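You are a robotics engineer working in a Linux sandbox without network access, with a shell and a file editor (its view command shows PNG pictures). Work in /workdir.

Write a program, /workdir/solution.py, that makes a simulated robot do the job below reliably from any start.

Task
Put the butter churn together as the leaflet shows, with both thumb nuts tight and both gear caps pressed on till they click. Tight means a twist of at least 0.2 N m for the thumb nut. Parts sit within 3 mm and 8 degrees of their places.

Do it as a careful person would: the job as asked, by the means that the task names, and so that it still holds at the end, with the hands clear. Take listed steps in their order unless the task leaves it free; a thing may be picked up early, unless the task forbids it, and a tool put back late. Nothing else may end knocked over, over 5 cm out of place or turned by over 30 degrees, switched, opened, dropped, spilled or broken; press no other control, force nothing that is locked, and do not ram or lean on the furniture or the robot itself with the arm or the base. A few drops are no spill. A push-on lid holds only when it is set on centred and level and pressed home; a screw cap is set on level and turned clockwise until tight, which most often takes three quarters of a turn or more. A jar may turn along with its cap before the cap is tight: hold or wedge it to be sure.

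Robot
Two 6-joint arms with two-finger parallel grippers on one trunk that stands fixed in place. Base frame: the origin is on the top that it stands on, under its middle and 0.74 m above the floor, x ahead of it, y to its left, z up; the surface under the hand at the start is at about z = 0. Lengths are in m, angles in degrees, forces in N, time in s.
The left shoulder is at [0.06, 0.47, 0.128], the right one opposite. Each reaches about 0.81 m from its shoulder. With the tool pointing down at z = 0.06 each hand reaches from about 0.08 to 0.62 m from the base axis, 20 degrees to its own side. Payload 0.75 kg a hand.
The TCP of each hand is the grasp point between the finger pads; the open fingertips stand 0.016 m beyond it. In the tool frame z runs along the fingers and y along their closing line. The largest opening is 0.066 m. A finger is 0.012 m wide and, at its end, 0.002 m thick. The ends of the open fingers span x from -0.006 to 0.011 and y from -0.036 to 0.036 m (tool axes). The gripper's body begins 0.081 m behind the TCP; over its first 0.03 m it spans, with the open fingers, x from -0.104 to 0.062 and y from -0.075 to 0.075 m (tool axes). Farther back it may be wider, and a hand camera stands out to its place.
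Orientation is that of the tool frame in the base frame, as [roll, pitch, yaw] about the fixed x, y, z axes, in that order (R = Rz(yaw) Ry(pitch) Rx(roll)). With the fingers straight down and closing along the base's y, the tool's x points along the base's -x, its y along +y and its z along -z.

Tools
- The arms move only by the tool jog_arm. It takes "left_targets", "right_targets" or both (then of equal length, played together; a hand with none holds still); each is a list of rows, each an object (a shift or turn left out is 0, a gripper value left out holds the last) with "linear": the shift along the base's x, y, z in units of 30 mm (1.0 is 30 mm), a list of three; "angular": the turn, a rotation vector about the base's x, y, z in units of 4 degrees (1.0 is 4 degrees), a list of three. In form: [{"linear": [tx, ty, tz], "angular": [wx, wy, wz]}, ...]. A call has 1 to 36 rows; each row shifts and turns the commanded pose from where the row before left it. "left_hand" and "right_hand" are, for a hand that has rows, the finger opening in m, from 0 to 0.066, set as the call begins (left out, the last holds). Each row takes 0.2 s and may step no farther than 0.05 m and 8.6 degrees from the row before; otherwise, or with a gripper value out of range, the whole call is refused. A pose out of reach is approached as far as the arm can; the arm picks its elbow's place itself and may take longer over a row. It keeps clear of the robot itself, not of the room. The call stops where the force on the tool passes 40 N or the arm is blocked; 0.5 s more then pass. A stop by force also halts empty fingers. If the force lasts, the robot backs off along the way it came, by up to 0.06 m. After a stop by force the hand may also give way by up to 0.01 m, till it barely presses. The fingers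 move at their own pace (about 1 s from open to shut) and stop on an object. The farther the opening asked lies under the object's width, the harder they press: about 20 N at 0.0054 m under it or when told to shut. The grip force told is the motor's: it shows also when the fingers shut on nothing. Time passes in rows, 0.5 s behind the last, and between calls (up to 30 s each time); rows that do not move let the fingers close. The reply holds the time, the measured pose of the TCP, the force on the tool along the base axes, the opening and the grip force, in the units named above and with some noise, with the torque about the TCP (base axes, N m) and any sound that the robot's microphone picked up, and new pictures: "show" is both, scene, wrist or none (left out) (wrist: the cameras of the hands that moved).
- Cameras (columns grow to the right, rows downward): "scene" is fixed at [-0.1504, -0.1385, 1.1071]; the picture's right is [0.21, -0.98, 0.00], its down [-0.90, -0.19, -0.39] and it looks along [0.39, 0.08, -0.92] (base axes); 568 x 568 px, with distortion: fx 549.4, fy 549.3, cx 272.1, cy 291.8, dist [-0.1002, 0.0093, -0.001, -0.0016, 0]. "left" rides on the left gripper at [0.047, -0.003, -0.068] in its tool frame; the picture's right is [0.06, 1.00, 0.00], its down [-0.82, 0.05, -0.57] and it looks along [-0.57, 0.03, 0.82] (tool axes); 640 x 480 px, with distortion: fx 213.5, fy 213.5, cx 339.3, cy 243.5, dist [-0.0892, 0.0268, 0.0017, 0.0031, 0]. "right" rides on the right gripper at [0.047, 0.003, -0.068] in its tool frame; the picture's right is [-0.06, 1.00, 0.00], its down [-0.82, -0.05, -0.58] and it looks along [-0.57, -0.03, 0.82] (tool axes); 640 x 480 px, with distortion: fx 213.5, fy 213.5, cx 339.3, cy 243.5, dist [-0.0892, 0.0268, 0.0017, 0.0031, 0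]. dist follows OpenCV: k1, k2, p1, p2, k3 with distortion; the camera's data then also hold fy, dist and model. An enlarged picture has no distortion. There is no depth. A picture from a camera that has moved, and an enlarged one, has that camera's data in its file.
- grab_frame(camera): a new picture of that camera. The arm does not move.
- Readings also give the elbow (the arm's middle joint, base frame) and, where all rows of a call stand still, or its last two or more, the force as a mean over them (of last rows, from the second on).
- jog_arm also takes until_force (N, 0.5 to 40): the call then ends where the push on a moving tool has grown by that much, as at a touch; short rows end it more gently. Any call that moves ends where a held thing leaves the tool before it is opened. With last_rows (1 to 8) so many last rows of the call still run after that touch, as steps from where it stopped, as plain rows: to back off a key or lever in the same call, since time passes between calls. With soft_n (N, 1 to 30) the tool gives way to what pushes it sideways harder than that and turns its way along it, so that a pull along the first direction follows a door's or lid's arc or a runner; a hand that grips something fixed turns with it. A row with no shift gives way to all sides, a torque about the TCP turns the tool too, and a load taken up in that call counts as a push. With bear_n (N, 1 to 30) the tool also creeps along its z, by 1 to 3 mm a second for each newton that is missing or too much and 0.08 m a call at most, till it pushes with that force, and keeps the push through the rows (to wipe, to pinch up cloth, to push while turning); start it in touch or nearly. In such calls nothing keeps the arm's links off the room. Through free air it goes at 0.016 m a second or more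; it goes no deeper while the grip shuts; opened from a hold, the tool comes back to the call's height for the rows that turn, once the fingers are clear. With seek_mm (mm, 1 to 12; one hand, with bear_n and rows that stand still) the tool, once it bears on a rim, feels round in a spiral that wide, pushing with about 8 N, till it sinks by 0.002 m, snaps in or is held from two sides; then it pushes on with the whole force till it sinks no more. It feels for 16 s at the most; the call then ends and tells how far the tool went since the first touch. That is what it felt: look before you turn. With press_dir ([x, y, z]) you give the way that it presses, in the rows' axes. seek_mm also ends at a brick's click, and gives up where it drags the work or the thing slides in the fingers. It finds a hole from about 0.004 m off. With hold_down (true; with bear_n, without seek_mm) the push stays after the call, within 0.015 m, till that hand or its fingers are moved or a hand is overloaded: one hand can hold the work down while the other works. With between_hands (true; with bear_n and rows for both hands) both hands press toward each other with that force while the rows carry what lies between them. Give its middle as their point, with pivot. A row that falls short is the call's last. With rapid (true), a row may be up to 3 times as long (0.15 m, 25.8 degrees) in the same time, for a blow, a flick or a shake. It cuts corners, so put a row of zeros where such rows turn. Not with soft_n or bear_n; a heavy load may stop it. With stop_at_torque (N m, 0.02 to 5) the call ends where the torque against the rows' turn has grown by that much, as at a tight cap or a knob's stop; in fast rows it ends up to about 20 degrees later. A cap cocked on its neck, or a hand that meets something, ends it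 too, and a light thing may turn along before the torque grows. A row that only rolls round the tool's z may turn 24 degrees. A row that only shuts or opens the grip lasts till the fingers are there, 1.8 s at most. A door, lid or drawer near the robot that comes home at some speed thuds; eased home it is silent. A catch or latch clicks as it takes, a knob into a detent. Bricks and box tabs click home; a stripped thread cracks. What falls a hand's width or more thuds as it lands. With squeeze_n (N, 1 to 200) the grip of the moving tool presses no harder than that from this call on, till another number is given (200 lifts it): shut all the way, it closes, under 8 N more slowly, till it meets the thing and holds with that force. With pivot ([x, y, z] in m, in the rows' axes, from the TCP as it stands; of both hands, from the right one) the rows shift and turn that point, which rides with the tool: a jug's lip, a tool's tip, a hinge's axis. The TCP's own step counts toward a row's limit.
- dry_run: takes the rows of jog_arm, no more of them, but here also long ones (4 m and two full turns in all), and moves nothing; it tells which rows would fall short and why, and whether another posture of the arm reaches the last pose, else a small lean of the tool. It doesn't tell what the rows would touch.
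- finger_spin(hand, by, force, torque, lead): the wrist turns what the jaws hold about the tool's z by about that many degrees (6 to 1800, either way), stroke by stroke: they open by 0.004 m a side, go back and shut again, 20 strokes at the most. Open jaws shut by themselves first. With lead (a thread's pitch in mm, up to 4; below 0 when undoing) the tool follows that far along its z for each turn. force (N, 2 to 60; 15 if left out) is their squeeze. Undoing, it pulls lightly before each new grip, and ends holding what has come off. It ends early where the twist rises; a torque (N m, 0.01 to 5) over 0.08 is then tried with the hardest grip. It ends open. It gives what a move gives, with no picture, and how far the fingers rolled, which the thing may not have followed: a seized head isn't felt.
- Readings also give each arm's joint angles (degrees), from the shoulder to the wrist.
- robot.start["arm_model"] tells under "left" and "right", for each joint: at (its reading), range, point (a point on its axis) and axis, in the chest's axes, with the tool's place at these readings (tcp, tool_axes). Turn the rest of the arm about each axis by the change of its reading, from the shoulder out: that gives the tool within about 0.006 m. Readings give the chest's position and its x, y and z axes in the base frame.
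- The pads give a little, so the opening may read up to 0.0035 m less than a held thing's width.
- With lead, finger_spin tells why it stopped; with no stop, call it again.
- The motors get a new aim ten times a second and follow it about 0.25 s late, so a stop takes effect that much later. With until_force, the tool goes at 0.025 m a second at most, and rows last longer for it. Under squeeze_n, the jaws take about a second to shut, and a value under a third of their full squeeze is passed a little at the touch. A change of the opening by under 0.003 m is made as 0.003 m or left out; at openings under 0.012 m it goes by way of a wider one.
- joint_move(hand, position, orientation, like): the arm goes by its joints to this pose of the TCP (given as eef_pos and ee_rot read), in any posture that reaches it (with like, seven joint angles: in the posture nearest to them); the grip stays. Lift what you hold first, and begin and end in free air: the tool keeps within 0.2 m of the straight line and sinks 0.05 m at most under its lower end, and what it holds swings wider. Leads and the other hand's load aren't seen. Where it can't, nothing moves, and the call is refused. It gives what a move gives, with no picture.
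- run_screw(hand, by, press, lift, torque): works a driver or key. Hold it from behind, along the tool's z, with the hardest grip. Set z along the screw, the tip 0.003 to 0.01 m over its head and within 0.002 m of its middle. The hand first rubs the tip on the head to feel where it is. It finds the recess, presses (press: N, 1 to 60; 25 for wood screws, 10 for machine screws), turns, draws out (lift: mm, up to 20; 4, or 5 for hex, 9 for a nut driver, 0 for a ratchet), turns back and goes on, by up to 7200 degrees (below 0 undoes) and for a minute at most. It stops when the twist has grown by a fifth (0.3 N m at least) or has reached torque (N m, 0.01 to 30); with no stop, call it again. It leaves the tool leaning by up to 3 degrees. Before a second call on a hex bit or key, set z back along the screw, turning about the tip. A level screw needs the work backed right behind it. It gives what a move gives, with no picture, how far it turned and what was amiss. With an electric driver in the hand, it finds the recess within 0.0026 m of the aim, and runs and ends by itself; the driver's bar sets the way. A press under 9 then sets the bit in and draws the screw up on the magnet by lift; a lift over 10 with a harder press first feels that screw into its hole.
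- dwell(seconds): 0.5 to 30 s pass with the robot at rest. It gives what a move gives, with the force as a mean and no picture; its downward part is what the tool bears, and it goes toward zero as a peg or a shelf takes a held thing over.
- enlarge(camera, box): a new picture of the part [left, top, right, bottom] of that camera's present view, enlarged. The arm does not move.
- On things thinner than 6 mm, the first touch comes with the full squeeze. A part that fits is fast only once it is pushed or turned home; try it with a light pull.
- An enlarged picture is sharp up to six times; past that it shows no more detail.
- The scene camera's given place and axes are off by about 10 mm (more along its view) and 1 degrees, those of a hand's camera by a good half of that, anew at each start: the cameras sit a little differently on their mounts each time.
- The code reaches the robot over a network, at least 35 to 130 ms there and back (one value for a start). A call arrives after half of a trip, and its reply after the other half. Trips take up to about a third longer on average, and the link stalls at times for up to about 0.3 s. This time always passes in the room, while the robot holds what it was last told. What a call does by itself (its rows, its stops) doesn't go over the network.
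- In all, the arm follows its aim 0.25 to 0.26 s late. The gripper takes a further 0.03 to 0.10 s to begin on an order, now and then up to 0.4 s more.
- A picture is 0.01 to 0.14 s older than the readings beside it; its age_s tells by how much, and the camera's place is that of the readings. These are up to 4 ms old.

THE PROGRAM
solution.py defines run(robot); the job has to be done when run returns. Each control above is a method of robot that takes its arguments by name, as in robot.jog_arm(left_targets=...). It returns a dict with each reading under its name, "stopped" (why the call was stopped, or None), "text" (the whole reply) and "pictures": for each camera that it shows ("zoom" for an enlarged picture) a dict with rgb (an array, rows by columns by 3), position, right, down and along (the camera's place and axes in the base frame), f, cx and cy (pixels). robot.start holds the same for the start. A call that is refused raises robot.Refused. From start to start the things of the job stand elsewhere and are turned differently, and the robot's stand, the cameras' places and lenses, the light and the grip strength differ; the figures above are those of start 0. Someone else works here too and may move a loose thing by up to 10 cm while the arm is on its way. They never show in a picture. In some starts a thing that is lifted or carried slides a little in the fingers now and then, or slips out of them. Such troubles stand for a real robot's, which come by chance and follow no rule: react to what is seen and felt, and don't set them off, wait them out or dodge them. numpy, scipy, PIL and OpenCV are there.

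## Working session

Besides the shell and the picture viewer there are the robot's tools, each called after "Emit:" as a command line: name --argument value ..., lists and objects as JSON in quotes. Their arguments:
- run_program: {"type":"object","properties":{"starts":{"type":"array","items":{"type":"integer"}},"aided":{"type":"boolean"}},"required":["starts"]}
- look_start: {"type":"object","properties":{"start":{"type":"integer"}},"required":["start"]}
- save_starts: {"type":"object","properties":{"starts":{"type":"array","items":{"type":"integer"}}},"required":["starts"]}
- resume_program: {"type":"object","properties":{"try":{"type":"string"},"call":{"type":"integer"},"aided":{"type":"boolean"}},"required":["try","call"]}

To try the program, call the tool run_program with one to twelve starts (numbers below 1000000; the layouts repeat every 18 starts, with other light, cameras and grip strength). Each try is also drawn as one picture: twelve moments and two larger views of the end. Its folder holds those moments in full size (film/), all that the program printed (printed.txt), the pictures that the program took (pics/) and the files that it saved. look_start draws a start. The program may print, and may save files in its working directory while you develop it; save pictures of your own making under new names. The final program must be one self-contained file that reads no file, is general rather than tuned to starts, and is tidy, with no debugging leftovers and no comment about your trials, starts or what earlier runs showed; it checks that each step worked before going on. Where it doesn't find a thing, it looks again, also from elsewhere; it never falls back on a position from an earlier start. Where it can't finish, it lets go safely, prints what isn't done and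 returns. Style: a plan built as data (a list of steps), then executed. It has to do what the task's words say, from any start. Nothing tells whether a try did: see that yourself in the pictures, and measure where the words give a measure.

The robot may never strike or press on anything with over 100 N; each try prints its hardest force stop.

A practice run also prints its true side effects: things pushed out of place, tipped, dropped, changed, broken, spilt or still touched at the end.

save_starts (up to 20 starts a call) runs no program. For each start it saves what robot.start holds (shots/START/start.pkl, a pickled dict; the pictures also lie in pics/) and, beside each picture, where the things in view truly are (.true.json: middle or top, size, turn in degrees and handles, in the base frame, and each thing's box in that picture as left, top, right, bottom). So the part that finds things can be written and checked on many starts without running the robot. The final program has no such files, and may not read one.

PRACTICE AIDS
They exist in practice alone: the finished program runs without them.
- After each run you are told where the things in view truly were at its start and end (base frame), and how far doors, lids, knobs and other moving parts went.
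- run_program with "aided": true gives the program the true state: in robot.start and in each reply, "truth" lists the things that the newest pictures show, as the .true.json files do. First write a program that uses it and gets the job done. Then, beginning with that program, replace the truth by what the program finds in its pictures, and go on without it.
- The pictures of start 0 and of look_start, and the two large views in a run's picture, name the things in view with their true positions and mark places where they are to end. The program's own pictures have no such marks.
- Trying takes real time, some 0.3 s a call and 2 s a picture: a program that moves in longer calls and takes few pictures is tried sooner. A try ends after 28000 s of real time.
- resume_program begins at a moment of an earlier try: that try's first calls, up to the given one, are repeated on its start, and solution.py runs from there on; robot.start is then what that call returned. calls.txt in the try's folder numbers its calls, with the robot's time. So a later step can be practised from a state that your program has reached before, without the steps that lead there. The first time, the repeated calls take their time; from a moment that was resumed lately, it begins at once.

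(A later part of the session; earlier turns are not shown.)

```bash
cd /workdir && cat src/72_search.py src/75_ways.py
```

```text
# ---------------------------------------------------------------- searching the table

LOOKOUTS = ((280, 620, 15), (300, 470, 0), (170, 330, 0), (330, 290, 45), (350, 100, -10), (200, 90, -50), (250, 260, -80))
HUES = {"red": (1.09, 0.05, 0.3), "green": (-0.85, -0.43, 0.3), "blue": (-0.46, 0.75, 0.25),
        "brass": (0.02, -0.5, 0.18), "white": (-0.14, 0.28, 0.1), "table": (0.03, 0.02, 0.13), "drab": (0.03, 0.02, 0.35)}


def look_around(scene):
    """A round of pictures from both hands; each round is taken from somewhat other places."""
    dx, dy = polar(25 * (scene.surveys > 0), 137.5 * scene.surveys)
    swivel = 15 * ((scene.surveys + 1) % 3 - 1)
    scene.surveys += 1
    views = []
    for arm in scene.arms:
        scene.park(arm)
    for arm, side in zip(scene.arms, (1, -1)):
        for x, y, azimuth in LOOKOUTS:
            if arm.mount_score < 0.8:
                locate_camera(arm)
            scene.travel(arm, upright((x + dx, side * y + dy, 255), side * azimuth + swivel), 66)
            views.append(arm.survey_picture())
    return views


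def tones(scene, views):
    """For each view an image of redness, blueness and brightness, as compared with the table's."""
    sides = [place[1, 3] for place in scene.boards.values()]
    table = Map((100, min(sides) - 150), (460, max(sides) + 150), 8)
    bare = scene.ground(np.dstack([table.points, table.points[..., :1]])) == 0
    mixer = np.float32([[1, 0, 1 / 3], [-1, -1, 1 / 3], [0, 1, 1 / 3]])
    images = [np.log(view.blurred(0.6) + 8) @ mixer for view in views]
    samples = {arm: [] for arm in scene.arms}
    for view, image in zip(views, images):
        flat, seen = table.sample(view, image, 0)
        samples[view.arm].append(flat[seen & bare])
    medians = {arm: np.median(np.vstack(found), 0) for arm, found in samples.items()}
    return [image - medians[view.arm] for view, image in zip(views, images)]


def on_feet(scene, points, margin):
    feet = [(arm.linkage.shoulder, 100) for arm in scene.arms] + [(0 * Z, 60)]
    return np.any([np.linalg.norm(points[..., :2] - foot[:2], axis=-1) < radius + margin for foot, radius in feet], 0)


class Chart(Map):
    """What a round of pictures shows at one height, seen from above: how much each spot has each
    hue and, as "wood", how much it stands out from its ground."""

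    def __init__(self, scene, views, images, low, high, height):
        super().__init__(low, high, 2)
        self.height = height
        self.ground = scene.ground(np.dstack([self.points, self.points[..., :1]])).astype(np.float32)
        plain = cv2.morphologyEx(self.ground, cv2.MORPH_GRADIENT, np.ones((9, 9))) == 0
        self.cues, total = dict.fromkeys([*HUES, "wood"], 0), 0.02
        for view, image in zip(views, images):
            flat, seen = self.sample(view, image, height)
            redness, blueness, light = np.moveaxis(flat, 2, 0)
            weight = seen / (1 + np.sum((self.points - view.eye[:2]) ** 2, 2, dtype=np.float32) / (view.eye[2] - height) ** 2) ** 3
            total += weight
            for hue, (red, blue, spread) in HUES.items():
                self.cues[hue] += weight * np.exp(-((redness - red) ** 2 + (blueness - blue) ** 2) / (2 * spread ** 2))
            board = self.ground == BOARD_HEIGHT
            for region in (seen & board, seen & ~board):
                light = light - region * (np.median(light[region]) if region.any() else 0)
            level = cv2.medianBlur(np.clip(128 + 100 * light * seen, 0, 255).astype(np.uint8), 35) / 100 - 1.28
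            self.cues["wood"] += weight * np.where(plain, np.clip(np.abs(light - level) / 0.22 - 0.25, 0, 1), 0.15)
        self.cues = {name: np.float32(cue / total) for name, cue in self.cues.items()}
        self.cues["foreign"], dyed = (np.float32(1 - 0.02 / total - self.cues[hue]) for hue in ("table", "drab"))
        self.cues["brass"] += 0.4 * self.cues["white"]
        busy = ((dyed > 0.5) | (self.cues["wood"] > 0.5) & (self.ground == 0)) & ~on_feet(scene, self.points, 15)
        self.cloth = np.uint8(busy)
        for operation, size in ((cv2.MORPH_CLOSE, 13), (cv2.MORPH_OPEN, 21)):
            self.cloth = cv2.morphologyEx(self.cloth, operation, cv2.getStructuringElement(cv2.MORPH_ELLIPSE, (size, size)))

    def match(self, cue, shape, reach):
        """How much more of the cue lies where the shape is 1 than where it is -1, for each spot."""
        stencil = self.stencil(shape, reach)
        stencil = np.where(stencil > 0, 1 / np.sum(stencil > 0), stencil / np.sum(stencil < 0))
        return cv2.filter2D(self.cues[cue], -1, stencil, borderType=cv2.BORDER_CONSTANT)

    def hints(self, kind):
        """Score, middle and turn of the spots that look like a part of that kind."""
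        turns = {PADDLE: spins(kind), SHAFT: [turn(Z, spin) @ turn(Y, 90) for spin in range(0, 180, 9)]}.get(kind, [np.eye(4)])

        def outline(axes):
            def shape(points):
                local = apply(inverse(axes), np.c_[points.reshape(-1, 2), np.full(points[..., 0].size, -100)]) + kind.middle
                inside = kind.shape.hides(local, 1e6 * axes[2, :3]).reshape(points.shape[:2])
                away = cv2.distanceTransform(np.uint8(~inside), cv2.DIST_L2, 3) * self.pitch
                return inside - 1.0 * ((away > 5) & (away < 16))
            return shape

        scores = np.array([self.match(kind.hue, outline(axes), int(kind.size) + 16) for axes in turns])
        best = scores.max(0)
        cells = np.argwhere((best == cv2.dilate(best, np.ones((13, 13)))) & (best > 0.1))
        heights = self.ground + (5 if kind is SHAFT else kind.height / 2) if self.height < 20 else 0 * best + self.height
        return [(best[i, j], np.r_[self.points[i, j], heights[i, j]], turns[scores[:, i, j].argmax()]) for i, j in cells]


def nearest_views(views, point, count=3):
    seeing = [view for view in views if view.shows(np.array([point]))[0]] or views
    return sorted(seeing, key=lambda view: np.linalg.norm(view.eye - point))[:count]


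def find_stand(scene, views):
    """The stand is looked for where it was or, at first, between the boards."""
    if scene.fitted():
        guesses = [scene.fitted(STAND)[0].place @ turn(Z, spin) for spin in range(-30, 31, 6)]
    else:
        middle = np.mean([place[:3, 3] for place in scene.boards.values()], 0)
        guesses = [pose(middle) @ turn(Z, spin) for spin in range(-132, -45, 6)]
        scene.things.insert(0, Thing(STAND, guesses[0], fitted=True))
    near, shape, starts = nearest_views(views, guesses[0][:3, 3], 6), churn_shape(scene), []
    for view in near:
        slid = sorted((hit for guess in guesses for hit in slide(view, shape, guess, 130)), key=lambda hit: -hit[0])
        starts += [shift(*view.on_level(view.project(apply(place, 20 * Z)), 20)[:2]) @ pose(axes=place) for _, place in slid[:3]]
    found = best_fit(near[:5], shape, starts or guesses, firmness(15, 1, 0.1, 5), 0, reaches=(10, 6, 4, 3, 2))
    if found.score < 0.25:
        raise Lost("the stand is not to be seen")
    move_churn(scene, found.place)


def find_leaflet(chart):
    """The place of the middle of the leaflet's foot."""
    def foot(spin):
        def shape(points):
            ahead, aside = np.moveaxis(points @ turn(Z, spin)[:2, :2], -1, 0)
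            behind, within = (ahead > 4) & (ahead < 40), np.abs(aside) < 205
            return (behind & within) - 1.0 * (within & (ahead < -4) & (ahead > -40) | behind & (np.abs(np.abs(aside) - 270) < 50))
        return shape

    turns = range(-15, 16, 3)
    scores = np.array([chart.match("foreign", foot(spin), 330) for spin in turns]) * (chart.points[..., 0] > 400)
    spin, *cell = np.unravel_index(scores.argmax(), scores.shape)
    return shift(*chart.points[tuple(cell)] - [4, 0]) @ turn(Z, turns[spin])


def out_of_bounds(scene, leaflet, points):
    """Which points lie on the robot's feet or behind the leaflet's foot."""
    ahead, aside, _ = apply(inverse(leaflet), points).T
    return (ahead > 0) & (np.abs(aside) < 260) | on_feet(scene, points, 5)


def find_clutter(scene, chart, leaflet):
    """Balls for the leaflet and for other large things that have no part in the job."""
    heights = np.minimum(3 * chart.pitch * cv2.distanceTransform(chart.cloth, cv2.DIST_L2, 3), 55)[::5, ::5]
    points = np.dstack([chart.points[::5, ::5], heights - 5])[heights > 0]
    keep = ~out_of_bounds(scene, leaflet, points)
    for thing in scene.things:
        keep &= np.linalg.norm((points - thing.middle)[:, :2], axis=1) > thing.kind.size + 25
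    return np.vstack([placed(leaflet, LEAFLET_BALLS), np.c_[points[keep], np.full(keep.sum(), 5)]])


def find_parts(scene, views, charts, leaflet, wanted):
    """Puts a thing into the scene for each of the kinds, at its likeliest spot."""
    stand = scene.fitted(STAND)[0]
    cloth = cv2.blur(np.float32(charts[0].cloth), (35, 35))

    def credit(kind, score, middle):
        taken = [other for other in scene.things if (kind.hue in (other.kind.hue, "wood") or {kind, other.kind} <= {*LOOKALIKES, WHEEL})
                 and np.linalg.norm(other.middle - middle) < (8 if other.fitted and middle[2] > 20 else other.kind.radius + 8)]
        bearing = kind is BUSHING and middle[2] < 110 and np.linalg.norm((middle - stand.middle)[:2]) < 62
        if taken or bearing or out_of_bounds(scene, leaflet, middle):
            return 0
        cell = tuple(np.clip((middle[:2] - charts[0].low) / charts[0].pitch, 0, np.array(cloth.shape) - 1).astype(int))
        amid_cloth = cloth[cell] ** 2 * (kind not in (LID, WHEEL) and middle[2] < 25)
        doubts = sum(other is kind and np.linalg.norm(point - middle) < 15 for other, point in scene.false_hints)
        return score * 0.3 ** (doubts + 3 * amid_cloth + (middle[2] > 25) / 3)

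    def sightings(kind):
        hints = [hint for chart in (charts if kind.hue != "wood" else charts[:1]) for hint in chart.hints(kind)]
        if kind is SHAFT:
            hints.append((1, apply(scene.boards["dasher board"], (*HOLDER, HOLDER_FLOOR)) + kind.middle, np.eye(4)))
        rated = sorted(((credit(kind, *hint[:2]), *hint[1:]) for hint in hints), key=lambda hint: -hint[0])
        for rating, middle, axes in [hint for hint in rated[:7] if hint[0] > 0.05 * rated[0][0]]:
            turns = [axes, axes @ turn(Y, 180)] if axes[2, 2] < 0.5 else [axes] if kind is PADDLE else spins(kind)
            guesses = [pose(middle) @ axes @ pose(-kind.middle) for axes in turns]
            found = best_fit(nearest_views(views, middle), kind.shape, guesses, firmness(5, 3, 3, 6), 8, reaches=FAR)
            yield np.log(found.score * rating + 1e-6), Thing(kind, found.place)

    def worth(choice):
        things = [thing for _, thing in choice if thing]
        clashes = sum(np.linalg.norm(a.middle - b.middle) < a.kind.radius + 4 for a, b in combinations(things, 2))
        return sum(value for value, _ in choice) - 100 * clashes

    for group in ((LID,), (WHEEL,), (CAP,), (SPACER,), LOOKALIKES, (SHAFT,), (PADDLE,)):
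        seen = {kind: [*sightings(kind), (-20, None)] for kind in group if kind in wanted}
        choice = max(product(*(seen[kind] for kind in wanted if kind in group)), key=worth)
        scene.things += [thing for _, thing in choice if thing]


def study(scene, views, wanted):
    find_stand(scene, views)
    scene.things = [thing for thing in scene.things if thing.fitted or thing in scene.seated.values()]
    images = tones(scene, views)
    middle = scene.fitted(STAND)[0].middle[:2]
    charts = [Chart(scene, views, images, (10, -830), (640, 830), 15)]
    if scene.surveys > 1:
        charts += [Chart(scene, views, images, middle - 130, middle + 130, height) for height in (32, 60, 85, 110, 135, 155)]
    leaflet = find_leaflet(charts[0])
    find_parts(scene, views, charts, leaflet, wanted)
    scene.clutter = find_clutter(scene, charts[0], leaflet)
    return charts, leaflet


def survey(scene, wanted):
    """Looks over the whole table for the boards, the stand, the leaflet and the wanted kinds of parts."""
    views = look_around(scene)
    boards, score = calibrate(scene.arms, views)
    if score < 0.3:
        raise Lost("the boards are not to be seen")
    scene.boards = boards
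    study(scene, views, wanted)


# ---------------------------------------------------------------- choosing arm and grip

LEANS = (0, 10, -10, 20, -20, 30, -30, 40, -40, 50, -50, 70, -70, 90, -90, 110, -110, 135, -135)


@dataclass
class Way:
    """How a part is to be carried: `grip` is its pose in the tool frame, `end` where it is let go.
    That is its seat if the way is `direct`, or else a spot where it can be taken anew."""

    cost: float = np.inf
    arm: Arm = None
    grip: np.ndarray = None
    jaws: float = 0.0
    end: np.ndarray = None
    direct: bool = False


def slant(tool):
    return angle_between(tool[:3, 2], -Z)


def laid(kind, spot, axes):
    """The part with those axes, resting on that spot."""
    x, y, _ = apply(axes, kind.middle)
    return pose(spot) @ shift(-x, -y, -apply(axes, kind.hull.corners)[:, 2].min()) @ axes


class Planner:
    """Weighs the ways to take a part and to put it somewhere."""

    def __init__(self, scene, thing):
        self.scene, self.thing, self.kind = scene, thing, thing.kind
        self.obstacles = scene.obstacles(thing)
        self.known = {}

    def strain(self, arm, tool, rise, jaws):
        """What it costs to come down to that pose from `rise` mm above: little where the arm is far
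        from its limits and from all obstacles."""
        key = (arm.name, rise, jaws, *np.round(tool[:3] * [20, 20, 20, 1]).ravel())
            tools = tool, shift(z=rise) @ tool
            slack = min(map(arm.slack, tools))
            body = slack > 2 and min(self.scene.body_room(arm, end, self.obstacles) for end in tools)
            tips = body > 7 and self.scene.room(fingers(round(jaws)), tool, self.obstacles)
            twist = np.abs(arm.angles(tool)[[3, 5]]) @ [1 / 60, 1 / 120]
            self.known[key] = 20 / slack + 30 / body + 3 / tips + twist + (slant(tool) / 20) ** 2 if tips > 0.8 else np.inf

    def best_pose(self, tools, rise, jaws):
        """The arm that gets to one of those poses most easily, and that pose."""
        options = [(self.strain(arm, tool, rise, jaws) + gap(arm.tool, tool) / 150, arm, tool)
                   for arm, tool in product(self.scene.arms, tools)]
        for cost, arm, tool in sorted(options, key=lambda option: option[0])[:20]:
            if cost < np.inf and arm.reaches(tool):
                return arm, tool
        raise Setback(f"no hand gets to the {self.kind.name}")

    def best_end(self, arm, grip, ends):
        """The cheapest of the ends, which come as cost, place and height of the approach."""
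        back = inverse(grip)
        return min(((cost + self.strain(arm, end @ back, rise, self.kind.width + 8), end) for cost, end, rise in ends),
                   key=lambda pair: pair[0], default=(np.inf, None))

    def holds(self, start):
        """The tool poses that pinch the part in that place, each with the cost of its lean against
        the part's axis. The fingertips are kept off the ground."""
        kind = self.kind
        tips = np.vstack(finger_points(FINGER_EDGE[1:4], kind.width))
        for lean, azimuth in product(LEANS, kind.azimuths):
            point = kind.grip + 3 * np.sin(np.radians(abs(lean))) * (abs(lean) < 60) * Z
            point[2] = point[2] if abs(lean) <= 90 else kind.height - point[2]
            tool = start @ upright(point, azimuth, lean) @ pose(-PAD)
            if slant(tool) < 56:
                corners = apply(tool, tips)
                lift = max(0, 1.2 - np.min(corners[:, 2] - self.scene.ground(corners)))
                if lift < apply(start, point)[2] - corners[:, 2].min() - 2.3:
                    yield (lean / 20) ** 2 + 2 * (lean < 0), shift(z=lift) @ tool

    def best_way(self, start, ends_for, limit=np.inf):
        """The cheapest way from that place to one of the ends that a grip allows."""
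        scene, kind, best = self.scene, self.kind, Way(limit)
        own = placed(start, kind.balls)
        for (cost, tool), arm in product(sorted(self.holds(start), key=lambda hold: hold[0] + (slant(hold[1]) / 20) ** 2), scene.arms):
            if start is self.thing.place:
                cost += 2 * (self.thing.seen_by not in (arm, None)) + scene.doubt(kind, arm, tool)
            if cost + (slant(tool) / 20) ** 2 + 3 > best.cost:
                continue
            strain, jaws = min((self.strain(arm, tool, 40, kind.width + play) + 30 / play, kind.width + play) for play in (16, 9))
            if cost + strain + 2 < best.cost and all(scene.room(fingers(round(jaws)), shift(z=up) @ tool, own) > 0.8 for up in (0, 6, 14)):
                grip = inverse(tool) @ start
                last, end = self.best_end(arm, grip, ends_for(grip))
                if cost + strain + last < best.cost and all(map(arm.reaches, (tool, shift(z=40) @ tool, end @ inverse(grip)))):
                    best = Way(cost + strain + last, arm, grip, jaws, end)
        return best

    def spots(self, seat):
        """Bare places on the table or a board, those best for a change of grip first."""
        scene, radius = self.scene, max(self.kind.radius, self.kind.height / 2)
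        sides = [place[1, 3] for place in scene.boards.values()]
        points = Map((120, min(sides) - 60), (420, max(sides) + 60), 15).points.reshape(-1, 2)
        points = np.c_[points, scene.ground(np.c_[points, 0 * points[:, 0]])]
        tall = np.clip(self.obstacles[:, 2] - 30, 0, 100) * 0.4
        free = np.array([np.min(np.linalg.norm(self.obstacles[:, :2] - p[:2], axis=1) - self.obstacles[:, 3] - tall) for p in points])

        def effort(*places):
            return np.min([np.max(np.broadcast_arrays(*(np.linalg.norm((p - arm.linkage.shoulder)[..., :2], axis=-1) + extra
                                                        for p, extra in places), 520), 0) for arm in scene.arms], 0)

        rating = (effort((self.thing.middle, 0), (points, 0)) + 2 * effort((points, 0), (seat[:3, 3], 30))
                  - np.minimum(free - radius, 45) + 0.05 * np.linalg.norm(points - self.thing.middle, axis=1))
        rating[(free < radius + 14) | (points[:, 2] > BOARD_HEIGHT)] = np.inf
        while np.isfinite(rating.min()):
            spot = points[rating.argmin()]
            rating[np.linalg.norm(points - spot, axis=1) < 40] = np.inf
            yield spot

    def rest(self, spot, seat):
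        """How the part best waits on that spot: turned as on its seat or, the shaft, lying with its top toward the robot."""
        return laid(self.kind, spot, turn(Y, -90) if self.kind is SHAFT else turn(Z, heading(seat)))

    def ends_on(self, spot, seat, grip):
        """Ways to set the part down there: at its best rest or, where the grip forbids that, as nearly so as can be."""
        back, rest = inverse(grip), self.rest(spot, seat)
        for tip in (0, 20, 40, 65, 90)[::-1 if self.kind is SHAFT else 1]:
            tipped = min((turn(back[:3, 1], sign * tip) for sign in (1, -1)), key=lambda axes: slant(axes @ back))
            if slant(tipped @ back) < 56:
                for spin in range(0, 360, 15):
                    end = laid(self.kind, spot, turn(Z, spin) @ tipped)
                    askew = angle_between(end[:3, 2], rest[:3, 2]) / 12, abs(wrapped(spin - heading(seat))) / 30
                    yield askew[0] ** 2 + askew[1] ** 2 * (self.kind.period == 360) + 5 * end[0, 2] * (tip > 45), end, 30
                if slant(tipped @ back) < 40:
                    break

    def plan(self, seat):
        """The best way to the seat, or to a spot from which the rest is easier."""
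        start, place = self.thing.place, seat.place(self.scene)
        best = self.best_way(start, lambda grip: seat.ends(place))
        best.direct, total = True, best.cost - 8
        for spot in islice(self.spots(place), 4 * (best.cost > 18)):
            onward = self.best_way(self.rest(spot, place), lambda grip: seat.ends(place), total - 5)
            first = onward.arm and self.best_way(start, lambda grip: self.ends_on(spot, place, grip), total - onward.cost)
            if first and first.arm:
                best, total = first, first.cost + onward.cost
        return best
```

```bash
cd /workdir && cat src/80_hands.py src/85_steps.py src/90_job.py
```

```text
# ---------------------------------------------------------------- taking and setting down

class Descent:
    """Lowers a tool on the plumb line through its goal. The arm is soft, so it has met something
    when it falls behind its command."""

    def __init__(self, arm, goal):
        self.arm, self.goal = arm, goal
        self.behind = 0.0

    @property
    def height(self):
        return self.arm.tool[2, 3] - self.goal[2, 3]

    @property
    def astray(self):
        return np.linalg.norm(self.arm.tool[:2, 3] - self.goal[:2, 3])

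    def step(self, down, steering=0.5):
        before, miss = self.height, change(self.arm.tool, self.goal)
        self.arm.nudge(np.r_[steering * miss[:2], -down], 0.5 * miss[3:] * (steering > 0))
        self.behind = max(0.0, self.behind + down - (before - self.height))

    def approach(self, height, within):
        """Comes down through free air to that height, and at most `within` mm off the line."""
        for retreat in (10, 10, 0):
            for _ in range(16):
                room = self.height - height
                if room < 1.5 and self.astray < within or room < -1:
                    break
                self.step(np.clip(room / (1.5 if self.astray < within else 3), 0, 10), 0.6)
            self.behind = 0.0
            if self.astray < within or not retreat:
                return
            self.arm.nudge(retreat * Z)

    def sink(self, height, stride=3.0, steering=0.0, patience=8.0):
        """Goes on down to that height; False if something stops the tool first."""
        force = self.arm.force[2]
        while self.height > height + 0.4:
            if self.behind > patience or self.arm.force[2] > force + patience:
                return False
            self.step(np.clip(self.height - height + 0.5, 1.5, stride), steering * (self.behind < 3))
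            self.behind *= 0.9
        return True

    def wiggle(self, point, degrees):
        """Turns to and fro about the plumb line through that point, and keeps the push meanwhile."""
        arm, before = self.arm, self.height
        arm.follow([arm.told(pose(point) @ turn(Z, degrees * np.sin(phase)) @ pose(-point) @ arm.tool)
                    for phase in np.linspace(0, 2 * np.pi, 21)[1:]])
        self.behind = max(0.0, self.behind - (before - self.height))

    def ease(self, extra=0.0):
        self.arm.nudge((self.behind + extra) * Z)
        self.behind = 0.0


def headroom(thing):
    """How far above its grip the tool has to be for the fingertips to clear the part."""
    return apply(thing.place, thing.kind.hull.corners)[:, 2].max() + 8 - apply(thing.place, thing.kind.grip)[2]


def overlooking(point):
    return [upright(point, azimuth, lean) for azimuth in range(-180, 180, 20) for lean in (0, 20, 40)]


def look_at(scene, thing, way):
    """Looks closely at a loose part, if there is a way to take it then from above that grip."""
    if way.arm:
        arm, hover = way.arm, shift(z=headroom(thing) + 20) @ thing.place @ inverse(way.grip)
    else:
        arm, hover = Planner(scene, thing).best_pose(overlooking(thing.middle + (thing.kind.size + 45) * Z), 0, 66)
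    scene.travel(arm, hover, 66)
    measure_loose(scene, arm, thing, hover)


def lift_clear(scene, arm):
    """Lifts the held part straight up, off any guide that it may be on."""
    thing = arm.load
    corners, obstacles = apply(arm.tool @ thing.grip, thing.kind.hull.corners), scene.obstacles()
    below = np.linalg.norm(obstacles[:, :2] - corners[:, :2].mean(0), axis=1) < thing.kind.radius
    rise = np.max(obstacles[below, 2], initial=0) + 15 - corners[:, 2].min()
    arm.go(shift(z=np.clip(rise, 20, 140)) @ arm.tool, 8)


def take(scene, thing, way):
    """Pinches the part and lifts it."""
    arm, tool, rise = way.arm, thing.place @ inverse(way.grip), headroom(thing)
    scene.misses.append((thing.kind, arm, tool))
    scene.travel(arm, shift(z=rise + 16) @ tool, way.jaws)
    thing.seen_by = None
    descent = Descent(arm, tool)
    descent.approach(rise, 1.5)
    if not descent.sink(-0.2, 6, 0.5) and descent.height > 2.5:
        raise Setback(f"the fingers met something beside the {thing.kind.name}")
    descent.ease()
    thing.origin, thing.grip, arm.load = thing.place, inverse(arm.tool) @ thing.place, thing
    arm.grip(0)
    measure_load(arm)
    lift_clear(scene, arm)


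def let_go(arm, height):
    """Opens the fingers a little and draws them straight up to that height."""
    width = arm.load.kind.width if arm.load else arm.opening
    arm.unload()
    arm.grip(width + 8)
    arm.go(shift(z=max(height - arm.tool[2, 3], 10)) @ arm.tool, 12)


def set_down(scene, arm, end):
    scene.travel(arm, shift(z=42) @ end @ inverse(arm.load.grip))
    measure_load(arm)
    descent = Descent(arm, end @ inverse(arm.load.grip))
    descent.approach(24, 1.2)
    descent.sink(6, 6, 0.5)
    descent.sink(-8, patience=5)
    descent.ease()
    let_go(arm, arm.tool[2, 3] + 35)


def put_aside(scene, arm, seat):
    """Puts the held part back where it stood or, if it did not stand or has slid, on a bare spot."""
    lift_clear(scene, arm)
    thing, place = arm.load, seat.place(scene)
    planner, end = Planner(scene, thing), thing.origin
    stood = angle_between(end[:3, 2], Z) < 8 and end[2, 3] < PLATE_TOP + 5
    if not stood or planner.best_end(arm, thing.grip, [(0, end, 30)])[0] == np.inf:
        options = (planner.best_end(arm, thing.grip, planner.ends_on(spot, place, thing.grip)) for spot in planner.spots(place))
        end = next((other for cost, other in options if cost < np.inf and arm.reaches(other @ inverse(thing.grip))), end)
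    set_down(scene, arm, end)


def fetch(scene, seat):
    """Takes a part for that seat in a grip that suits it, setting it down on the way where that
    helps. Gives the arm that holds it."""
    place = seat.place(scene)
    thing = min(scene.loose(seat.kind), key=lambda thing: gap(thing.place, place) + 1000 * thing.tries)
    thing.tries += 1
    for _ in range(10):
        way = Planner(scene, thing).plan(seat)
        if thing.seen_by is None or way.arm not in (thing.seen_by, None):
            look_at(scene, thing, way)
        elif way.arm:
            take(scene, thing, way)
            if way.direct:
                return way.arm
            set_down(scene, way.arm, way.end)
            scene.misses.pop()
        else:
            break
    thing.seen_by = None
    raise Setback(f"no hand can bring the {thing.kind.name} to its place")


# ---------------------------------------------------------------- putting a part on

@dataclass(eq=False)
class Seat:
    """The place of a part, `at` a point of its host. The part meets its guide `entry` mm above that
    and may be let go up to `drop` mm above it, to slide home by its weight. Till it is fastened it
    may stand `proud` by so many mm."""

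    kind: Kind
    host: Kind
    at: tuple
    entry: float
    drop: float = 0
    proud: float = 2

    def place(self, scene):
        """The seat, on the plumb line through the guide's mouth."""
        host = scene.fitted(self.host)[0].place
        return pose(apply(host, self.at + self.entry * Z) - self.entry * Z) @ turn(Z, heading(host) + meshing(scene, self.kind))

    def ends(self, place):
        return [(drop / 8, shift(z=drop) @ place @ turn(Z, spin), self.entry + 10 - drop)
                for spin in range(0, 360, self.kind.period or 15) for drop in {0, self.drop / 2, self.drop}]


def meshing(scene, kind):
    """By how many degrees a gear has to be turned on its host for the teeth to mesh."""
    if kind not in (WHEEL, GEAR):
        return 0.0
    lid = heading(scene.fitted(LID)[0].place)
    shaft = heading(scene.fitted(SHAFT)[0].place) - lid
    if kind is WHEEL:
        return -wrapped(shaft, GEAR.ripple) * WHEEL.ripple / GEAR.ripple
    wheel = heading(scene.fitted(WHEEL)[0].place) - lid
    return np.clip(wrapped(-wheel * GEAR.ripple / WHEEL.ripple - shaft, GEAR.ripple), -3, 3)


def churn_top(scene):
    return max(apply(part.place, part.kind.height * Z)[2] for part in scene.fitted())


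def bring(scene, arm, seat):
    """Brings the held part above its guide and measures both. Gives the part's turn on its seat,
    and the height above the seat at which it may be let go."""
    thing, place = arm.load, seat.place(scene)
    cost, end = Planner(scene, thing).best_end(arm, thing.grip, seat.ends(place))
    if cost == np.inf:
        raise Setback(f"the {thing.kind.name} sits askew in the fingers")
    within = inverse(place) @ end
    spin, drop = pose(axes=within), within[2, 3]
    stand, host = scene.fitted(STAND)[0], scene.fitted(seat.host)[0]
    if place[2, 3] + seat.entry < JAR_TOP:
        above = place @ spin @ inverse(thing.grip)
        scene.travel(arm, arm.raised(above, above[2, 3] + STUD_TOP - place[2, 3], 60))
        find_stand(scene, [arm.survey_picture()])
        place = seat.place(scene)
    hover = place @ spin @ inverse(thing.grip)
    hover = arm.raised(hover, hover[2, 3] + seat.entry + 28)
    scene.travel(arm, hover)
    measure_load(arm)
    mouths = apply(place, [(*hole, seat.entry - 5) for hole in thing.kind.holes])
    views = stereo(scene, arm, hover, churn_shape(scene), stand.place, mouths, 32)
    measure_churn(scene, views, 0.3 * len(mouths) ** 2, 8)
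    if host is not stand:
        prior = firmness(0.4, 0.3, 1, 5) if host.kind is SHAFT else firmness(0.6, 0.3, 0.2, 0.3)
        host.place = measure_fitted(scene, views, host, [host.place], prior, 2).place
    scene.travel(arm, hover)
    return spin, drop


def lower(scene, arm, seat):
    """Lowers the held part on its guide. Where it catches, it is wiggled, or lifted a little and
    tried again a shade to the side."""
    kind = seat.kind
    spin, drop = bring(scene, arm, seat)
    place, height = seat.place(scene) @ spin, seat.entry + 4
    for offset in ((0, 0), (0, 0), *polar(1.1, np.array([0, 120, 240])), *polar(1.8, np.array([60, 180, 300]))):
        if not measure_load(arm):
            raise Setback(f"the {kind.name} cannot be made out in the fingers")
        descent = Descent(arm, shift(*offset) @ place @ inverse(arm.load.grip))
        descent.approach(height, 0.7)
        for degrees in (0, 7, 14) if kind.period == 90 else (0,):
            if degrees:
                descent.wiggle(place[:3, 3], degrees)
            if descent.sink(drop or -1.5) or descent.height < drop + seat.proud:
                return descent.ease()
        height = descent.height + 3
        descent.ease(9)
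    raise Setback(f"the {kind.name} does not go on")


def inspect(scene, arm, seat, thing):
    """Looks at the part and tells how high it stands above its seat; it counts as endlessly high
    if it is not on its guide."""
    kind, stand = thing.kind, scene.fitted(STAND)[0]

    def home():
        place = seat.place(scene)
        return place @ turn(Z, heading(inverse(place) @ thing.place))

    views = stereo(scene, arm, arm.raised(arm.tool, churn_top(scene) + 35), kind.shape, home(),
                   [apply(home(), kind.middle)], max(1.15 * kind.size + 10, 35))
    measure_churn(scene, [arm.picture(apply(stand.place, 100 * Z), 110)] + views, 2, 10, [(kind.shape, home())] * (not thing.fitted))
    heights = np.linspace(0, seat.entry, 2 + int(seat.entry / 8))
    guesses = [guess for height in heights for guess in spun(kind, shift(z=height) @ home())]
    found = measure_fitted(scene, views, thing, guesses, firmness(1.5, 5, 2, 5), 0)
    thing.place, thing.seen_by = found.place, arm
    miss = difference(home(), found.place)
    if found.score < 0.3 or np.linalg.norm(miss[:2]) > 2.8 or thing.tilt > 6 or miss[2] < -3:
        return np.inf
    return miss[2]


def check(scene, seat, proud, arm=None):
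    """Makes sure that the part is on its guide, and stands no higher than that above its seat."""
    thing = scene.seated[seat]
    if arm is None:
        point = np.r_[seat.place(scene)[:2, 3], churn_top(scene) + 45]
        arm, hover = Planner(scene, thing).best_pose(overlooking(point), 0, 66)
        scene.travel(arm, hover, 66)
    height = inspect(scene, arm, seat, thing)
    if height > seat.proud:
        thing.fitted, thing.seen_by = False, None
        del scene.seated[seat]
        raise Setback(f"the {thing.kind.name} is not on its seat")
    thing.place, thing.fitted = pose(thing.place[:3, 3]) @ turn(Z, heading(thing.place)), True
    if height > proud:
        raise Setback(f"the {thing.kind.name} is not yet down")


def put_on(scene, seat):
    """Takes a part, puts it on its guide and sees that it has gone down."""
    if seat in scene.seated:
        return check(scene, seat, seat.proud)
    if not scene.loose(seat.kind):
        raise Lost(f"no {seat.kind.name} is to be seen")
    arm = fetch(scene, seat)
    thing = arm.load
    try:
        lower(scene, arm, seat)
    except Lost:
        if arm.load or np.linalg.norm((thing.place - seat.place(scene))[:2, 3]) > 12:
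            raise
    scene.seated[seat] = thing
    let_go(arm, max(churn_top(scene), apply(thing.place, seat.kind.height * Z)[2]) + 35)
    check(scene, seat, seat.proud, arm)
    scene.misses.clear()


# ---------------------------------------------------------------- fastening

def come_above(scene, seat, tools, jaws):
    """Brings the handiest arm above one of the tool poses, which are given from the part's origin.
    Gives the descent to that pose."""
    thing = scene.seated[seat]
    arm, tool = Planner(scene, thing).best_pose([pose(thing.place[:3, 3]) @ tool for tool in tools], 30, jaws)
    tool = pose(-thing.place[:3, 3]) @ tool
    if thing.seen_by is not arm:
        scene.travel(arm, pose(thing.place[:3, 3] + 30 * Z) @ tool, 50)
        check(scene, seat, seat.proud, arm)
    scene.travel(arm, pose(thing.place[:3, 3] + 25 * Z) @ tool, jaws)
    thing.seen_by = None
    return Descent(arm, pose(thing.place[:3, 3]) @ tool)


NUT_PINCH = 19.5 * Z
WRIST_END, TIGHT, SNUG = 168, 0.29, 0.225


def pinch_nut(scene, arm, nut):
    """Winds the open hand back, centres it on the nut by sight and shuts it. Gives the twist that
    is read from the wrist's friction alone."""
    arm.grip(NUT.width + 12)
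    arm.roll(-WRIST_END - arm.spin, 22)
    view = arm.picture(nut.middle, 30)
    found = best_fit([view], NUT.shape, spun(NUT, nut.place), firmness(3, 1.5, 0.5, 8), 7)
    if found.score < 0.3:
        raise Setback("the thumb nut is not to be seen between the fingers")
    move_churn(scene, shift(*(found.place - nut.place)[:2, 3]) @ scene.fitted(STAND)[0].place)
    nut.place = found.place
    arm.settle(upright(nut.place[:3, 3] + NUT_PINCH, heading(arm.tool @ turn(Y, 180))) @ shift(x=-0.5), 1.0)
    friction = np.mean([arm.feel(3) for _ in range(2)])
    arm.grip(0)
    if abs(arm.opening - NUT.width) > 5:
        raise Setback("the fingers did not shut on the thumb nut")
    return np.clip(friction, 0.02, 0.08)


def turn_nut(arm, friction, sinking):
    """One stroke, which goes on in small steps once the nut resists. Gives the twist that it took."""
    if sinking:
        arm.roll(WRIST_END - arm.spin, 10, sinking, stop_at_torque=0.15)
    twists = [arm.feel(0) - friction] * 2
    while arm.spin < WRIST_END and np.mean(twists[-2:]) < TIGHT:
        twists.append(arm.feel(4) - friction)
        if len(twists) > 8 and np.mean(twists[-3:]) < np.mean(twists[-6:-3]) + 0.015:
            break
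    return np.mean(twists[-2:])


def tighten(scene, seat):
    """Screws the nut down, stroke by stroke, till it twice takes the twist that makes it tight."""
    descent = come_above(scene, seat, [upright(NUT_PINCH, azimuth) for azimuth in range(-180, 180, 30)], NUT.width + 12)
    arm, nut = descent.arm, scene.seated[seat]
    descent.approach(12, 1.5)
    descent.sink(1, 6, 0.5)
    twists = [0.0]
    while sum(twist > SNUG for twist in twists) < 2 and len(twists) < 16:
        friction = pinch_nut(scene, arm, nut)
        twists.append(turn_nut(arm, friction, 0 if twists[-1] > SNUG else 5 if len(twists) == 1 else 1.5))
    let_go(arm, churn_top(scene) + 35)
    check(scene, seat, 2.8, arm)
    if max(twists) < SNUG:
        raise Setback("the thumb nut does not get tight")


def press(scene, seat):
    """Presses on the cap with the shut fingertips, harder each time, till it clicks."""
    tools = [upright(CAP.height * Z, azimuth, lean) @ pose(-FINGERTIP) for azimuth in range(-180, 180, 15) for lean in (0, 10, 20)]
    descent = come_above(scene, seat, tools, 0)
    arm, clicks = descent.arm, descent.arm.clicks
    descent.approach(4, 0.8)
    descent.sink(-seat.proud, patience=6)
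    for force in (12, 20, 30):
        if arm.clicks == clicks:
            arm.hold(15, bear_n=force, press_dir=[0, 0, -1])
    arm.back_off()
    let_go(arm, churn_top(scene) + 35)
    arm.grip(40)
    check(scene, seat, 2.8 if arm.clicks > clicks else 1.5, arm)


# ---------------------------------------------------------------- the job

@dataclass(eq=False)
class Step:
    words: str
    action: object
    seat: Seat


LEFT_POST, RIGHT_POST = (Seat(NUT, STAND, (x, 0, JAR_TOP + LID_THICKNESS), 19, proud=9) for x in (-POST_SPAN, POST_SPAN))
SHAFT_PIN = Seat(CAP, SHAFT, (0, 0, 122), 8, proud=7)
AXLE_PIN = Seat(CAP, LID, (*AXLE, 28), 8, proud=7)

PLAN = [
    Step("stand the shaft in the jar's bearing", put_on, Seat(SHAFT, STAND, (0, 0, BEARING_TOP - 20), 20)),
    Step("slide a paddle onto the shaft", put_on, Seat(PADDLE, SHAFT, (0, 0, 24), 106, drop=28)),
    Step("slide the spacer onto the shaft", put_on, Seat(SPACER, SHAFT, (0, 0, 46), 84, drop=24)),
    Step("slide the other paddle onto the shaft", put_on, Seat(PADDLE, SHAFT, (0, 0, 60), 70, drop=12)),
    Step("set the lid onto the posts", put_on, Seat(LID, STAND, (0, 0, JAR_TOP), 26)),
    Step("set a thumb nut onto the left post", put_on, LEFT_POST),
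    Step("tighten the left thumb nut", tighten, LEFT_POST),
    Step("set the other thumb nut onto the right post", put_on, RIGHT_POST),
    Step("tighten the right thumb nut", tighten, RIGHT_POST),
    Step("slide the bushing into the lid", put_on, Seat(BUSHING, SHAFT, (0, 0, 92.2), 37.8)),
    Step("set the crank wheel onto the lid's axle", put_on, Seat(WHEEL, LID, (*AXLE, BOSS_TOP), 22.8)),
    Step("set the small gear onto the shaft", put_on, Seat(GEAR, SHAFT, (0, 0, 108.6), 21.4)),
    Step("set a gear cap onto the shaft", put_on, SHAFT_PIN),
    Step("press the shaft's cap home", press, SHAFT_PIN),
    Step("set the other gear cap onto the axle", put_on, AXLE_PIN),
    Step("press the axle's cap home", press, AXLE_PIN),
]
SETBACKS_FOR_A_STEP, SETBACKS_IN_ALL = 8, 24


def free_hands(scene, seat):
    """Sets down what a hand holds, and draws a hand that is at work up and away."""
    for arm in scene.arms:
        if arm.load:
            put_aside(scene, arm, seat)
        elif scene.travel_room(arm, arm.tool, scene.obstacles()) < 12:
            let_go(arm, arm.tool[2, 3] + 40)


def open_steps(scene, done):
    """The steps still to do; a part that has come off has to be put on again."""
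    return [step for step in PLAN if step not in done or step.seat not in scene.seated]


def run(robot):
    scene, done, setbacks, lost = Scene(robot), [], [], True
    while steps := open_steps(scene, done):
        step = steps[0]
        if setbacks.count(step) >= SETBACKS_FOR_A_STEP or len(setbacks) >= SETBACKS_IN_ALL:
            break
        try:
            free_hands(scene, step.seat)
            if lost:
                survey(scene, [seat.kind for seat in {later.seat for later in steps} - {*scene.seated}])
            lost = False
            step.action(scene, step.seat)
            done.append(step)
            print(f"done: {step.words}")
        except (Setback, robot.Refused) as trouble:
            print(f"setback ({step.words}): {trouble}")
            setbacks.append(step)
            lost = lost or isinstance(trouble, Lost)
    finish(scene, steps)


def finish(scene, steps):
    """Empties and parks the hands, and tells what is not done."""
    for _ in range(3):
        with suppress(Setback, scene.robot.Refused):
            free_hands(scene, (steps or PLAN)[0].seat)
            for arm in scene.arms:
                scene.park(arm)
            break
    for step in steps:
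        print(f"not done: {step.words}")
```

```bash
cd /workdir && cat dev/harness.py dev/watch.py dev/short.py dev/full.py; ls dev tools; cat tools/build.py
```

```text
import pickle, os, sys, time
np.set_printoptions(precision=2,suppress=True,linewidth=200)
START=int(os.getcwd().split('start')[-1].split('_')[0]) if 'start' in os.getcwd() else -1
DEG=np.array([1,1,1,57.3,57.3,57.3])
class Dev: calls=0; clock=0; n=0; truth={}; shots=[]; base=0
_log=open('log.txt','w',buffering=1) if START>=0 else sys.stdout
_print=print
def log(*a): _print(f'[{Dev.calls} {Dev.clock:.0f}s]',*a,file=_log)
class Proxy:
    def __init__(s,robot): s.r=robot; s.start=robot.start; s.Refused=robot.Refused; s.seen(robot.start)
    def seen(s,r):
        if 'clock' in r: Dev.clock=r['clock']
        if 'left_grip_force' in r: Dev.last=r
        if r.get('truth'): Dev.truth=r['truth']
    def __getattr__(s,name):
        def call(**k):
            Dev.calls+=1; r=getattr(s.r,name)(**k); s.seen(r)
            extra=[l for l in r['text'].split('\n') if not l.startswith(('clock','left_','right_','chest','truth')) and 'allow a turn' not in l and l]
            if r['stopped'] or (extra and name not in ('enlarge','grab_frame','dry_run')): log('  >>',name,r['stopped'],' | '.join(extra)[:200])
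            return r
        return call
def draw(view,items,screens=(),k=1):
    im=np.ascontiguousarray(view.rgb[...,::-1]).copy()
    for j,(shape,place) in enumerate(items):
        t=Trace(view,shape,place,screens,limit=400)
        for p,c in zip(t.pixels,t.contour): cv2.circle(im,tuple((p*16).astype(int).tolist()),14,[(0,255,0),(255,0,255),(255,255,0)][j%3] if c else (0,255,255),-1,cv2.LINE_AA,4)
    return im
def snap(tag,view,items=(),screens=()):
    if START<0: return
    os.makedirs('dbg',exist_ok=True); Dev.n+=1; im=draw(view,items,screens); name=f'{Dev.n:03d}_{Dev.calls}_{tag}'.replace(' ','-')
    cv2.putText(im,name,(3,18),0,0.6,(0,0,0),3); cv2.putText(im,name,(3,18),0,0.6,(255,255,255),1); cv2.imwrite(f'dbg/{name}.jpg',im)
    pic=dict(png=cv2.imencode('.png',view.rgb)[1],f=view.focal[0],fy=view.focal[1],cx=view.centre[0],cy=view.centre[1],dist=view.distortion)
    arm=getattr(view,'arm',None)
    pickle.dump(dict(tag=tag,pic=pic,frame=view.frame,tool=getattr(view,'tool',None),opening=arm.opening if arm else None,places=[p for _,p in items]),open(f'dbg/{name}.pkl','wb'))
def scene_snap(robot,tag,point,radius=60):
    v=View(robot.start['pictures']['scene']) if 'scene' in robot.start.get('pictures',{}) else View(robot.grab_frame(camera='scene')['pictures']['scene'])
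    c=v.project(point); h=max(radius*v.scale(point),45); c=np.clip(c,h,567-h)
    snap(tag,View(robot.enlarge(camera='scene',box=np.r_[c-h,c+h].astype(int).tolist())['pictures']['zoom']))
SEATS=[s.seat for s in PLAN]; FULL=list(PLAN)
KINDS={k.name:k for k in list(globals().values()) if isinstance(k,Kind)}
class Packer(pickle.Pickler):
    def persistent_id(s,o):
        if isinstance(o,Kind): return 'K'+o.name
        if isinstance(o,Proxy): return 'R'
        if isinstance(o,Seat): return 'S%d'%SEATS.index(o)
        if isinstance(o,type) and o.__name__ in globals() and globals()[o.__name__] is o and o.__module__==Thing.__module__: return 'C'+o.__name__
def checkpoint(scene,tag):
    Packer(open(f'state_{tag}.pkl','wb')).dump((scene,Dev.calls)); log('CHECKPOINT',tag,'call',Dev.calls)
def restore(robot,path):
    class U(pickle.Unpickler):
        def persistent_load(s,k): return robot if k=='R' else KINDS[k[1:]] if k[0]=='K' else SEATS[int(k[1:])] if k[0]=='S' else globals()[k[1:]]
    scene,Dev.calls=U(open(path,"rb")).load()
    return scene
NAMES={'dasher shaft':SHAFT,'churn paddle':PADDLE,'paddle spacer':SPACER,'churn lid':LID,'thumb nut':NUT,'shaft bushing':BUSHING,'crank wheel':WHEEL,'small gear':GEAR,'gear cap':CAP}
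def true_place(t): return shift(*(1e3*np.array(t['centre'][:2])),1e3*t['foot_top_z'][0])@turn(Z,t['yaw'])
def _wrap(name,after,before=None):
    f=globals()[name]
    def g(*a,**k):
        if before: before(*a,**k)
        t=time.process_time(); r=f(*a,**k); after(r,time.process_time()-t,*a,**k); return r
    globals()[name]=g
def _nm(shape): return next((k.name for k in KINDS.values() if k.shape is shape),'churn')
Dev.fits=[]
def _bf(r,t,views,shape,guesses,prior,reach,screens=(),reaches=None):
    Dev.fits.append((r,views,shape,screens,guesses[0]))
    who=sys._getframe(2).f_code.co_name
    if who in ('measure_churn','measure_fitted','pinch_nut','find_stand'):
        who=who.replace('measure_','')
        log(f'  fit {who} {_nm(shape)} s={r.score:.2f} n={r.count:.0f} d=',(difference(guesses[0],r.place)*DEG).round(1),'at',r.place[:3,3].round(1),f'yaw {heading(r.place):.0f} tilt {angle_between(r.place[:3,2],Z):.1f}')
        for v in views[:3]: snap(f'{who} {_nm(shape)}',v,[(shape,r.place)],screens)
_wrap('best_fit',_bf)
def truth_of(kind,point):
    c=[t for t in Dev.truth or [] if NAMES.get(t['name']) is kind]
    if not c: return ''
    t=min(c,key=lambda t:np.linalg.norm(1e3*np.array(t['centre'])-point)); return f"TRUE {(1e3*np.array(t['centre'])).round()} foot {1e3*t['foot_top_z'][0]:.0f} yaw {t['yaw']:.0f} tilt {t['tilt']}"
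def _guard(name,report):
    f=globals()[name]
    def g(*a,**k):
        Dev.fits=[]; t=time.process_time()
        try: return f(*a,**k)
        finally:
            if Dev.fits: report(time.process_time()-t,*a,**k)
    globals()[name]=g
def _best(kind,tag,t,more=''):
    own=[f for f in Dev.fits if f[2] is kind.shape]; r,views,shape,screens,_=max(own,key=lambda f:merit(f[0])); mid=apply(r.place,kind.middle)
    rest=' '.join(f'{_nm(f[2])[-4:]}:{f[0].score:.2f}' for f in Dev.fits)
    log(f'  {tag} {kind.name} s={r.score:.2f} n={r.count:.0f} d=',(difference(own[0][4],r.place)*DEG).round(1),'mid',mid.round(1),f'yaw {heading(r.place):.0f} tilt {angle_between(r.place[:3,2],Z):.0f}',more,truth_of(kind,mid),f'[{rest}] {t:.1f}s')
    for v in views: snap(f'{tag} {kind.name}',v,[(shape,r.place)],screens)
_guard('measure_loose',lambda t,scene,arm,thing,base:_best(thing.kind,'loose',t))
_guard('measure_load',lambda t,arm:arm.load and _best(arm.load.kind,'load',t,f'open {arm.opening:.1f} grip {Dev.last[arm.name+"_grip_force"]}'))
def state(arm,goal): return 'off',(arm.tool[:3,3]-goal[:3,3]).round(1),'F',arm.force,'rot',(np.degrees(rotation_vector(arm.tool[:3,:3]@goal[:3,:3].T))).round(1),'open %.1f'%arm.opening
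def way_text(w,thing):
    if w.arm is None: return 'none'
    t=thing.place@inverse(w.grip); e=w.end@inverse(w.grip)
    return f'{"" if w.direct else "FERRY "}{w.arm.name} cost {w.cost:.1f} jaws {w.jaws:.0f} pick az {heading(t@turn(Y,180)):.0f} slant {slant(t):.0f} slack {w.arm.slack(t):.0f} | end az {heading(e@turn(Y,180)):.0f} slant {slant(e):.0f} slack {w.arm.slack(e):.0f} at {w.end[:3,3].round()}'
def _meth(cls,name,after):
    f=getattr(cls,name)
    def g(s,*a,**k):
        n=Dev.calls; t=time.process_time(); r=f(s,*a,**k); Dev.dt=time.process_time()-t; after(s,r,Dev.calls-n,*a,**k); return r
    setattr(cls,name,g)
_meth(Planner,'plan',lambda s,r,n,seat: log('  WAY',s.kind.name,s.thing.middle.round(),way_text(r,s.thing),'%.1fs'%Dev.dt))
_meth(Descent,'approach',lambda s,r,n,h,w: log(f'  approach {h:.1f} in {n}:',*state(s.arm,s.goal)))
_meth(Descent,'sink',lambda s,r,n,h,*a,**k: log(f'  sink {h:.1f} {r} in {n}:',*state(s.arm,s.goal),'behind %.1f'%s.behind))
_meth(Descent,'wiggle',lambda s,r,n,p,d: log(f'  WIGGLE {d}:',*state(s.arm,s.goal),'behind %.1f'%s.behind))
_meth(Descent,'step',lambda s,r,n,d,*a: getattr(Dev,'verbose',0) and log(f'     {d:.1f}',*state(s.arm,s.goal),'behind %.1f'%s.behind))
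_meth(Arm,'settle',lambda s,r,n,goal,w: log(f'  settle in {n}:',*state(s,goal)))
Dev.feels=[]
_meth(Arm,'feel',lambda s,r,n,d: Dev.feels.append(round(r,2)))
_meth(Arm,'hold',lambda s,r,n,rows,**k: 'bear_n' in k and log('  bear',k['bear_n'],s.tool[:3,3].round(1),'F',s.force))
def _tn(r,t,arm,fr,sink): log(f'  stroke {r:.2f} friction {fr:.2f} spin {arm.spin:.0f} F',arm.force,'open %.1f'%arm.opening,Dev.last[arm.name+"_grip_force"],[float(x) for x in Dev.feels],truth_of(NUT,arm.tool[:3,3])); Dev.feels.clear()
_wrap('turn_nut',_tn)
_wrap('inspect',lambda r,t,scene,arm,seat,thing: log(f'  INSPECT {thing.kind.name} height {r:.1f} miss',(thing.place[:3,3]-seat.place(scene)[:3,3]).round(1),truth_of(thing.kind,thing.middle),truth_of(STAND,thing.middle)))
_wrap('locate_camera',lambda r,t,arm: log('  fingers',arm.name,round(arm.mount_score,2)))
_wrap('calibrate',lambda r,t,arms,views: log('  calib %.2f'%r[1],[a.offsets.round(1) for a in arms],'%.0fs'%t))
def _st(r,t,scene,views,wanted):
    log('  things',' | '.join(f'{th.kind.name[-5:]} {th.middle.round()}' for th in scene.things),'%.0fs'%t)
    if START>=0:
        q=r[0][0].cues; c=r[0][0]; im=np.dstack([q['blue']+q['white'],q['green']+q['white']+q['brass']*.7,q['red']+q['white']+q['brass']])+q['wood'][...,None]*.5; im=np.clip(im*255,0,255).astype(np.uint8)
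        for th in scene.things: cv2.circle(im,tuple(int(x) for x in ((th.middle[:2]-c.low)/c.pitch)[::-1]),int(th.kind.radius/2)+4,(0,255,255),1)
        cv2.imwrite(f'chart{scene.surveys}.png',im[::-1,::-1])
def _st0(scene,views,wanted):
    if START>=0: Packer(open(f'survey{scene.surveys}.pkl','wb')).dump((scene,[(copy_view(v)) for v in views],wanted))
def copy_view(v): w=copy(v); w.blurs={}; return w
_wrap('study',_st,_st0)
def _action(i,step):
    f=step.action
    def g(scene,seat):
        log(f'STEP {i} {step.words}'); f(scene,seat)
        if START>=0: checkpoint(scene,str(i))
    step.action=g
for _i,_s in enumerate(PLAN): _action(_i,_s)
def print(*a):
    log('##',*a)
    if a[0].startswith('not done'): Dev.nd=getattr(Dev,'nd',0)+1
    if not a[0].startswith('done') and getattr(Dev,'nd',0)<2: _print(f'{Dev.clock:.0f}s',*a)
NAMES['churn stand']=STAND
SETBACKS_FOR_A_STEP, SETBACKS_IN_ALL = 3, 6
_run=run
def run(robot):
    import traceback
    try: _run(Proxy(robot))
    except Exception as e: log(traceback.format_exc()); _print('CRASH',repr(e))
    _print('end',Dev.clock,'s',Dev.calls,'calls')
dev:
base0.py
common.py
e1.py
e2.py
e3.py
e4.py
e5.py
e6.py
e7.py
e8.py
full.py
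harness.py
short.py
watch.py

tools:
b1.py
build.py
bundle.py
det.py
ed.py
fake.py
lib.py
mock.py
models0.py
mont.py
plans.py
plot.py
raw.py
replay.py
surv.py
import sys,glob
parts=[open(f).read() for f in sorted(glob.glob('/workdir/src/*.py'))]
for f in sys.argv[1:]: parts.append('\n\n'+open(f).read())
open('/workdir/solution.py','w').write(''.join(parts))
compile(''.join(parts),'solution.py','exec'); print('built',sum(p.count('\n') for p in parts),'lines')
```

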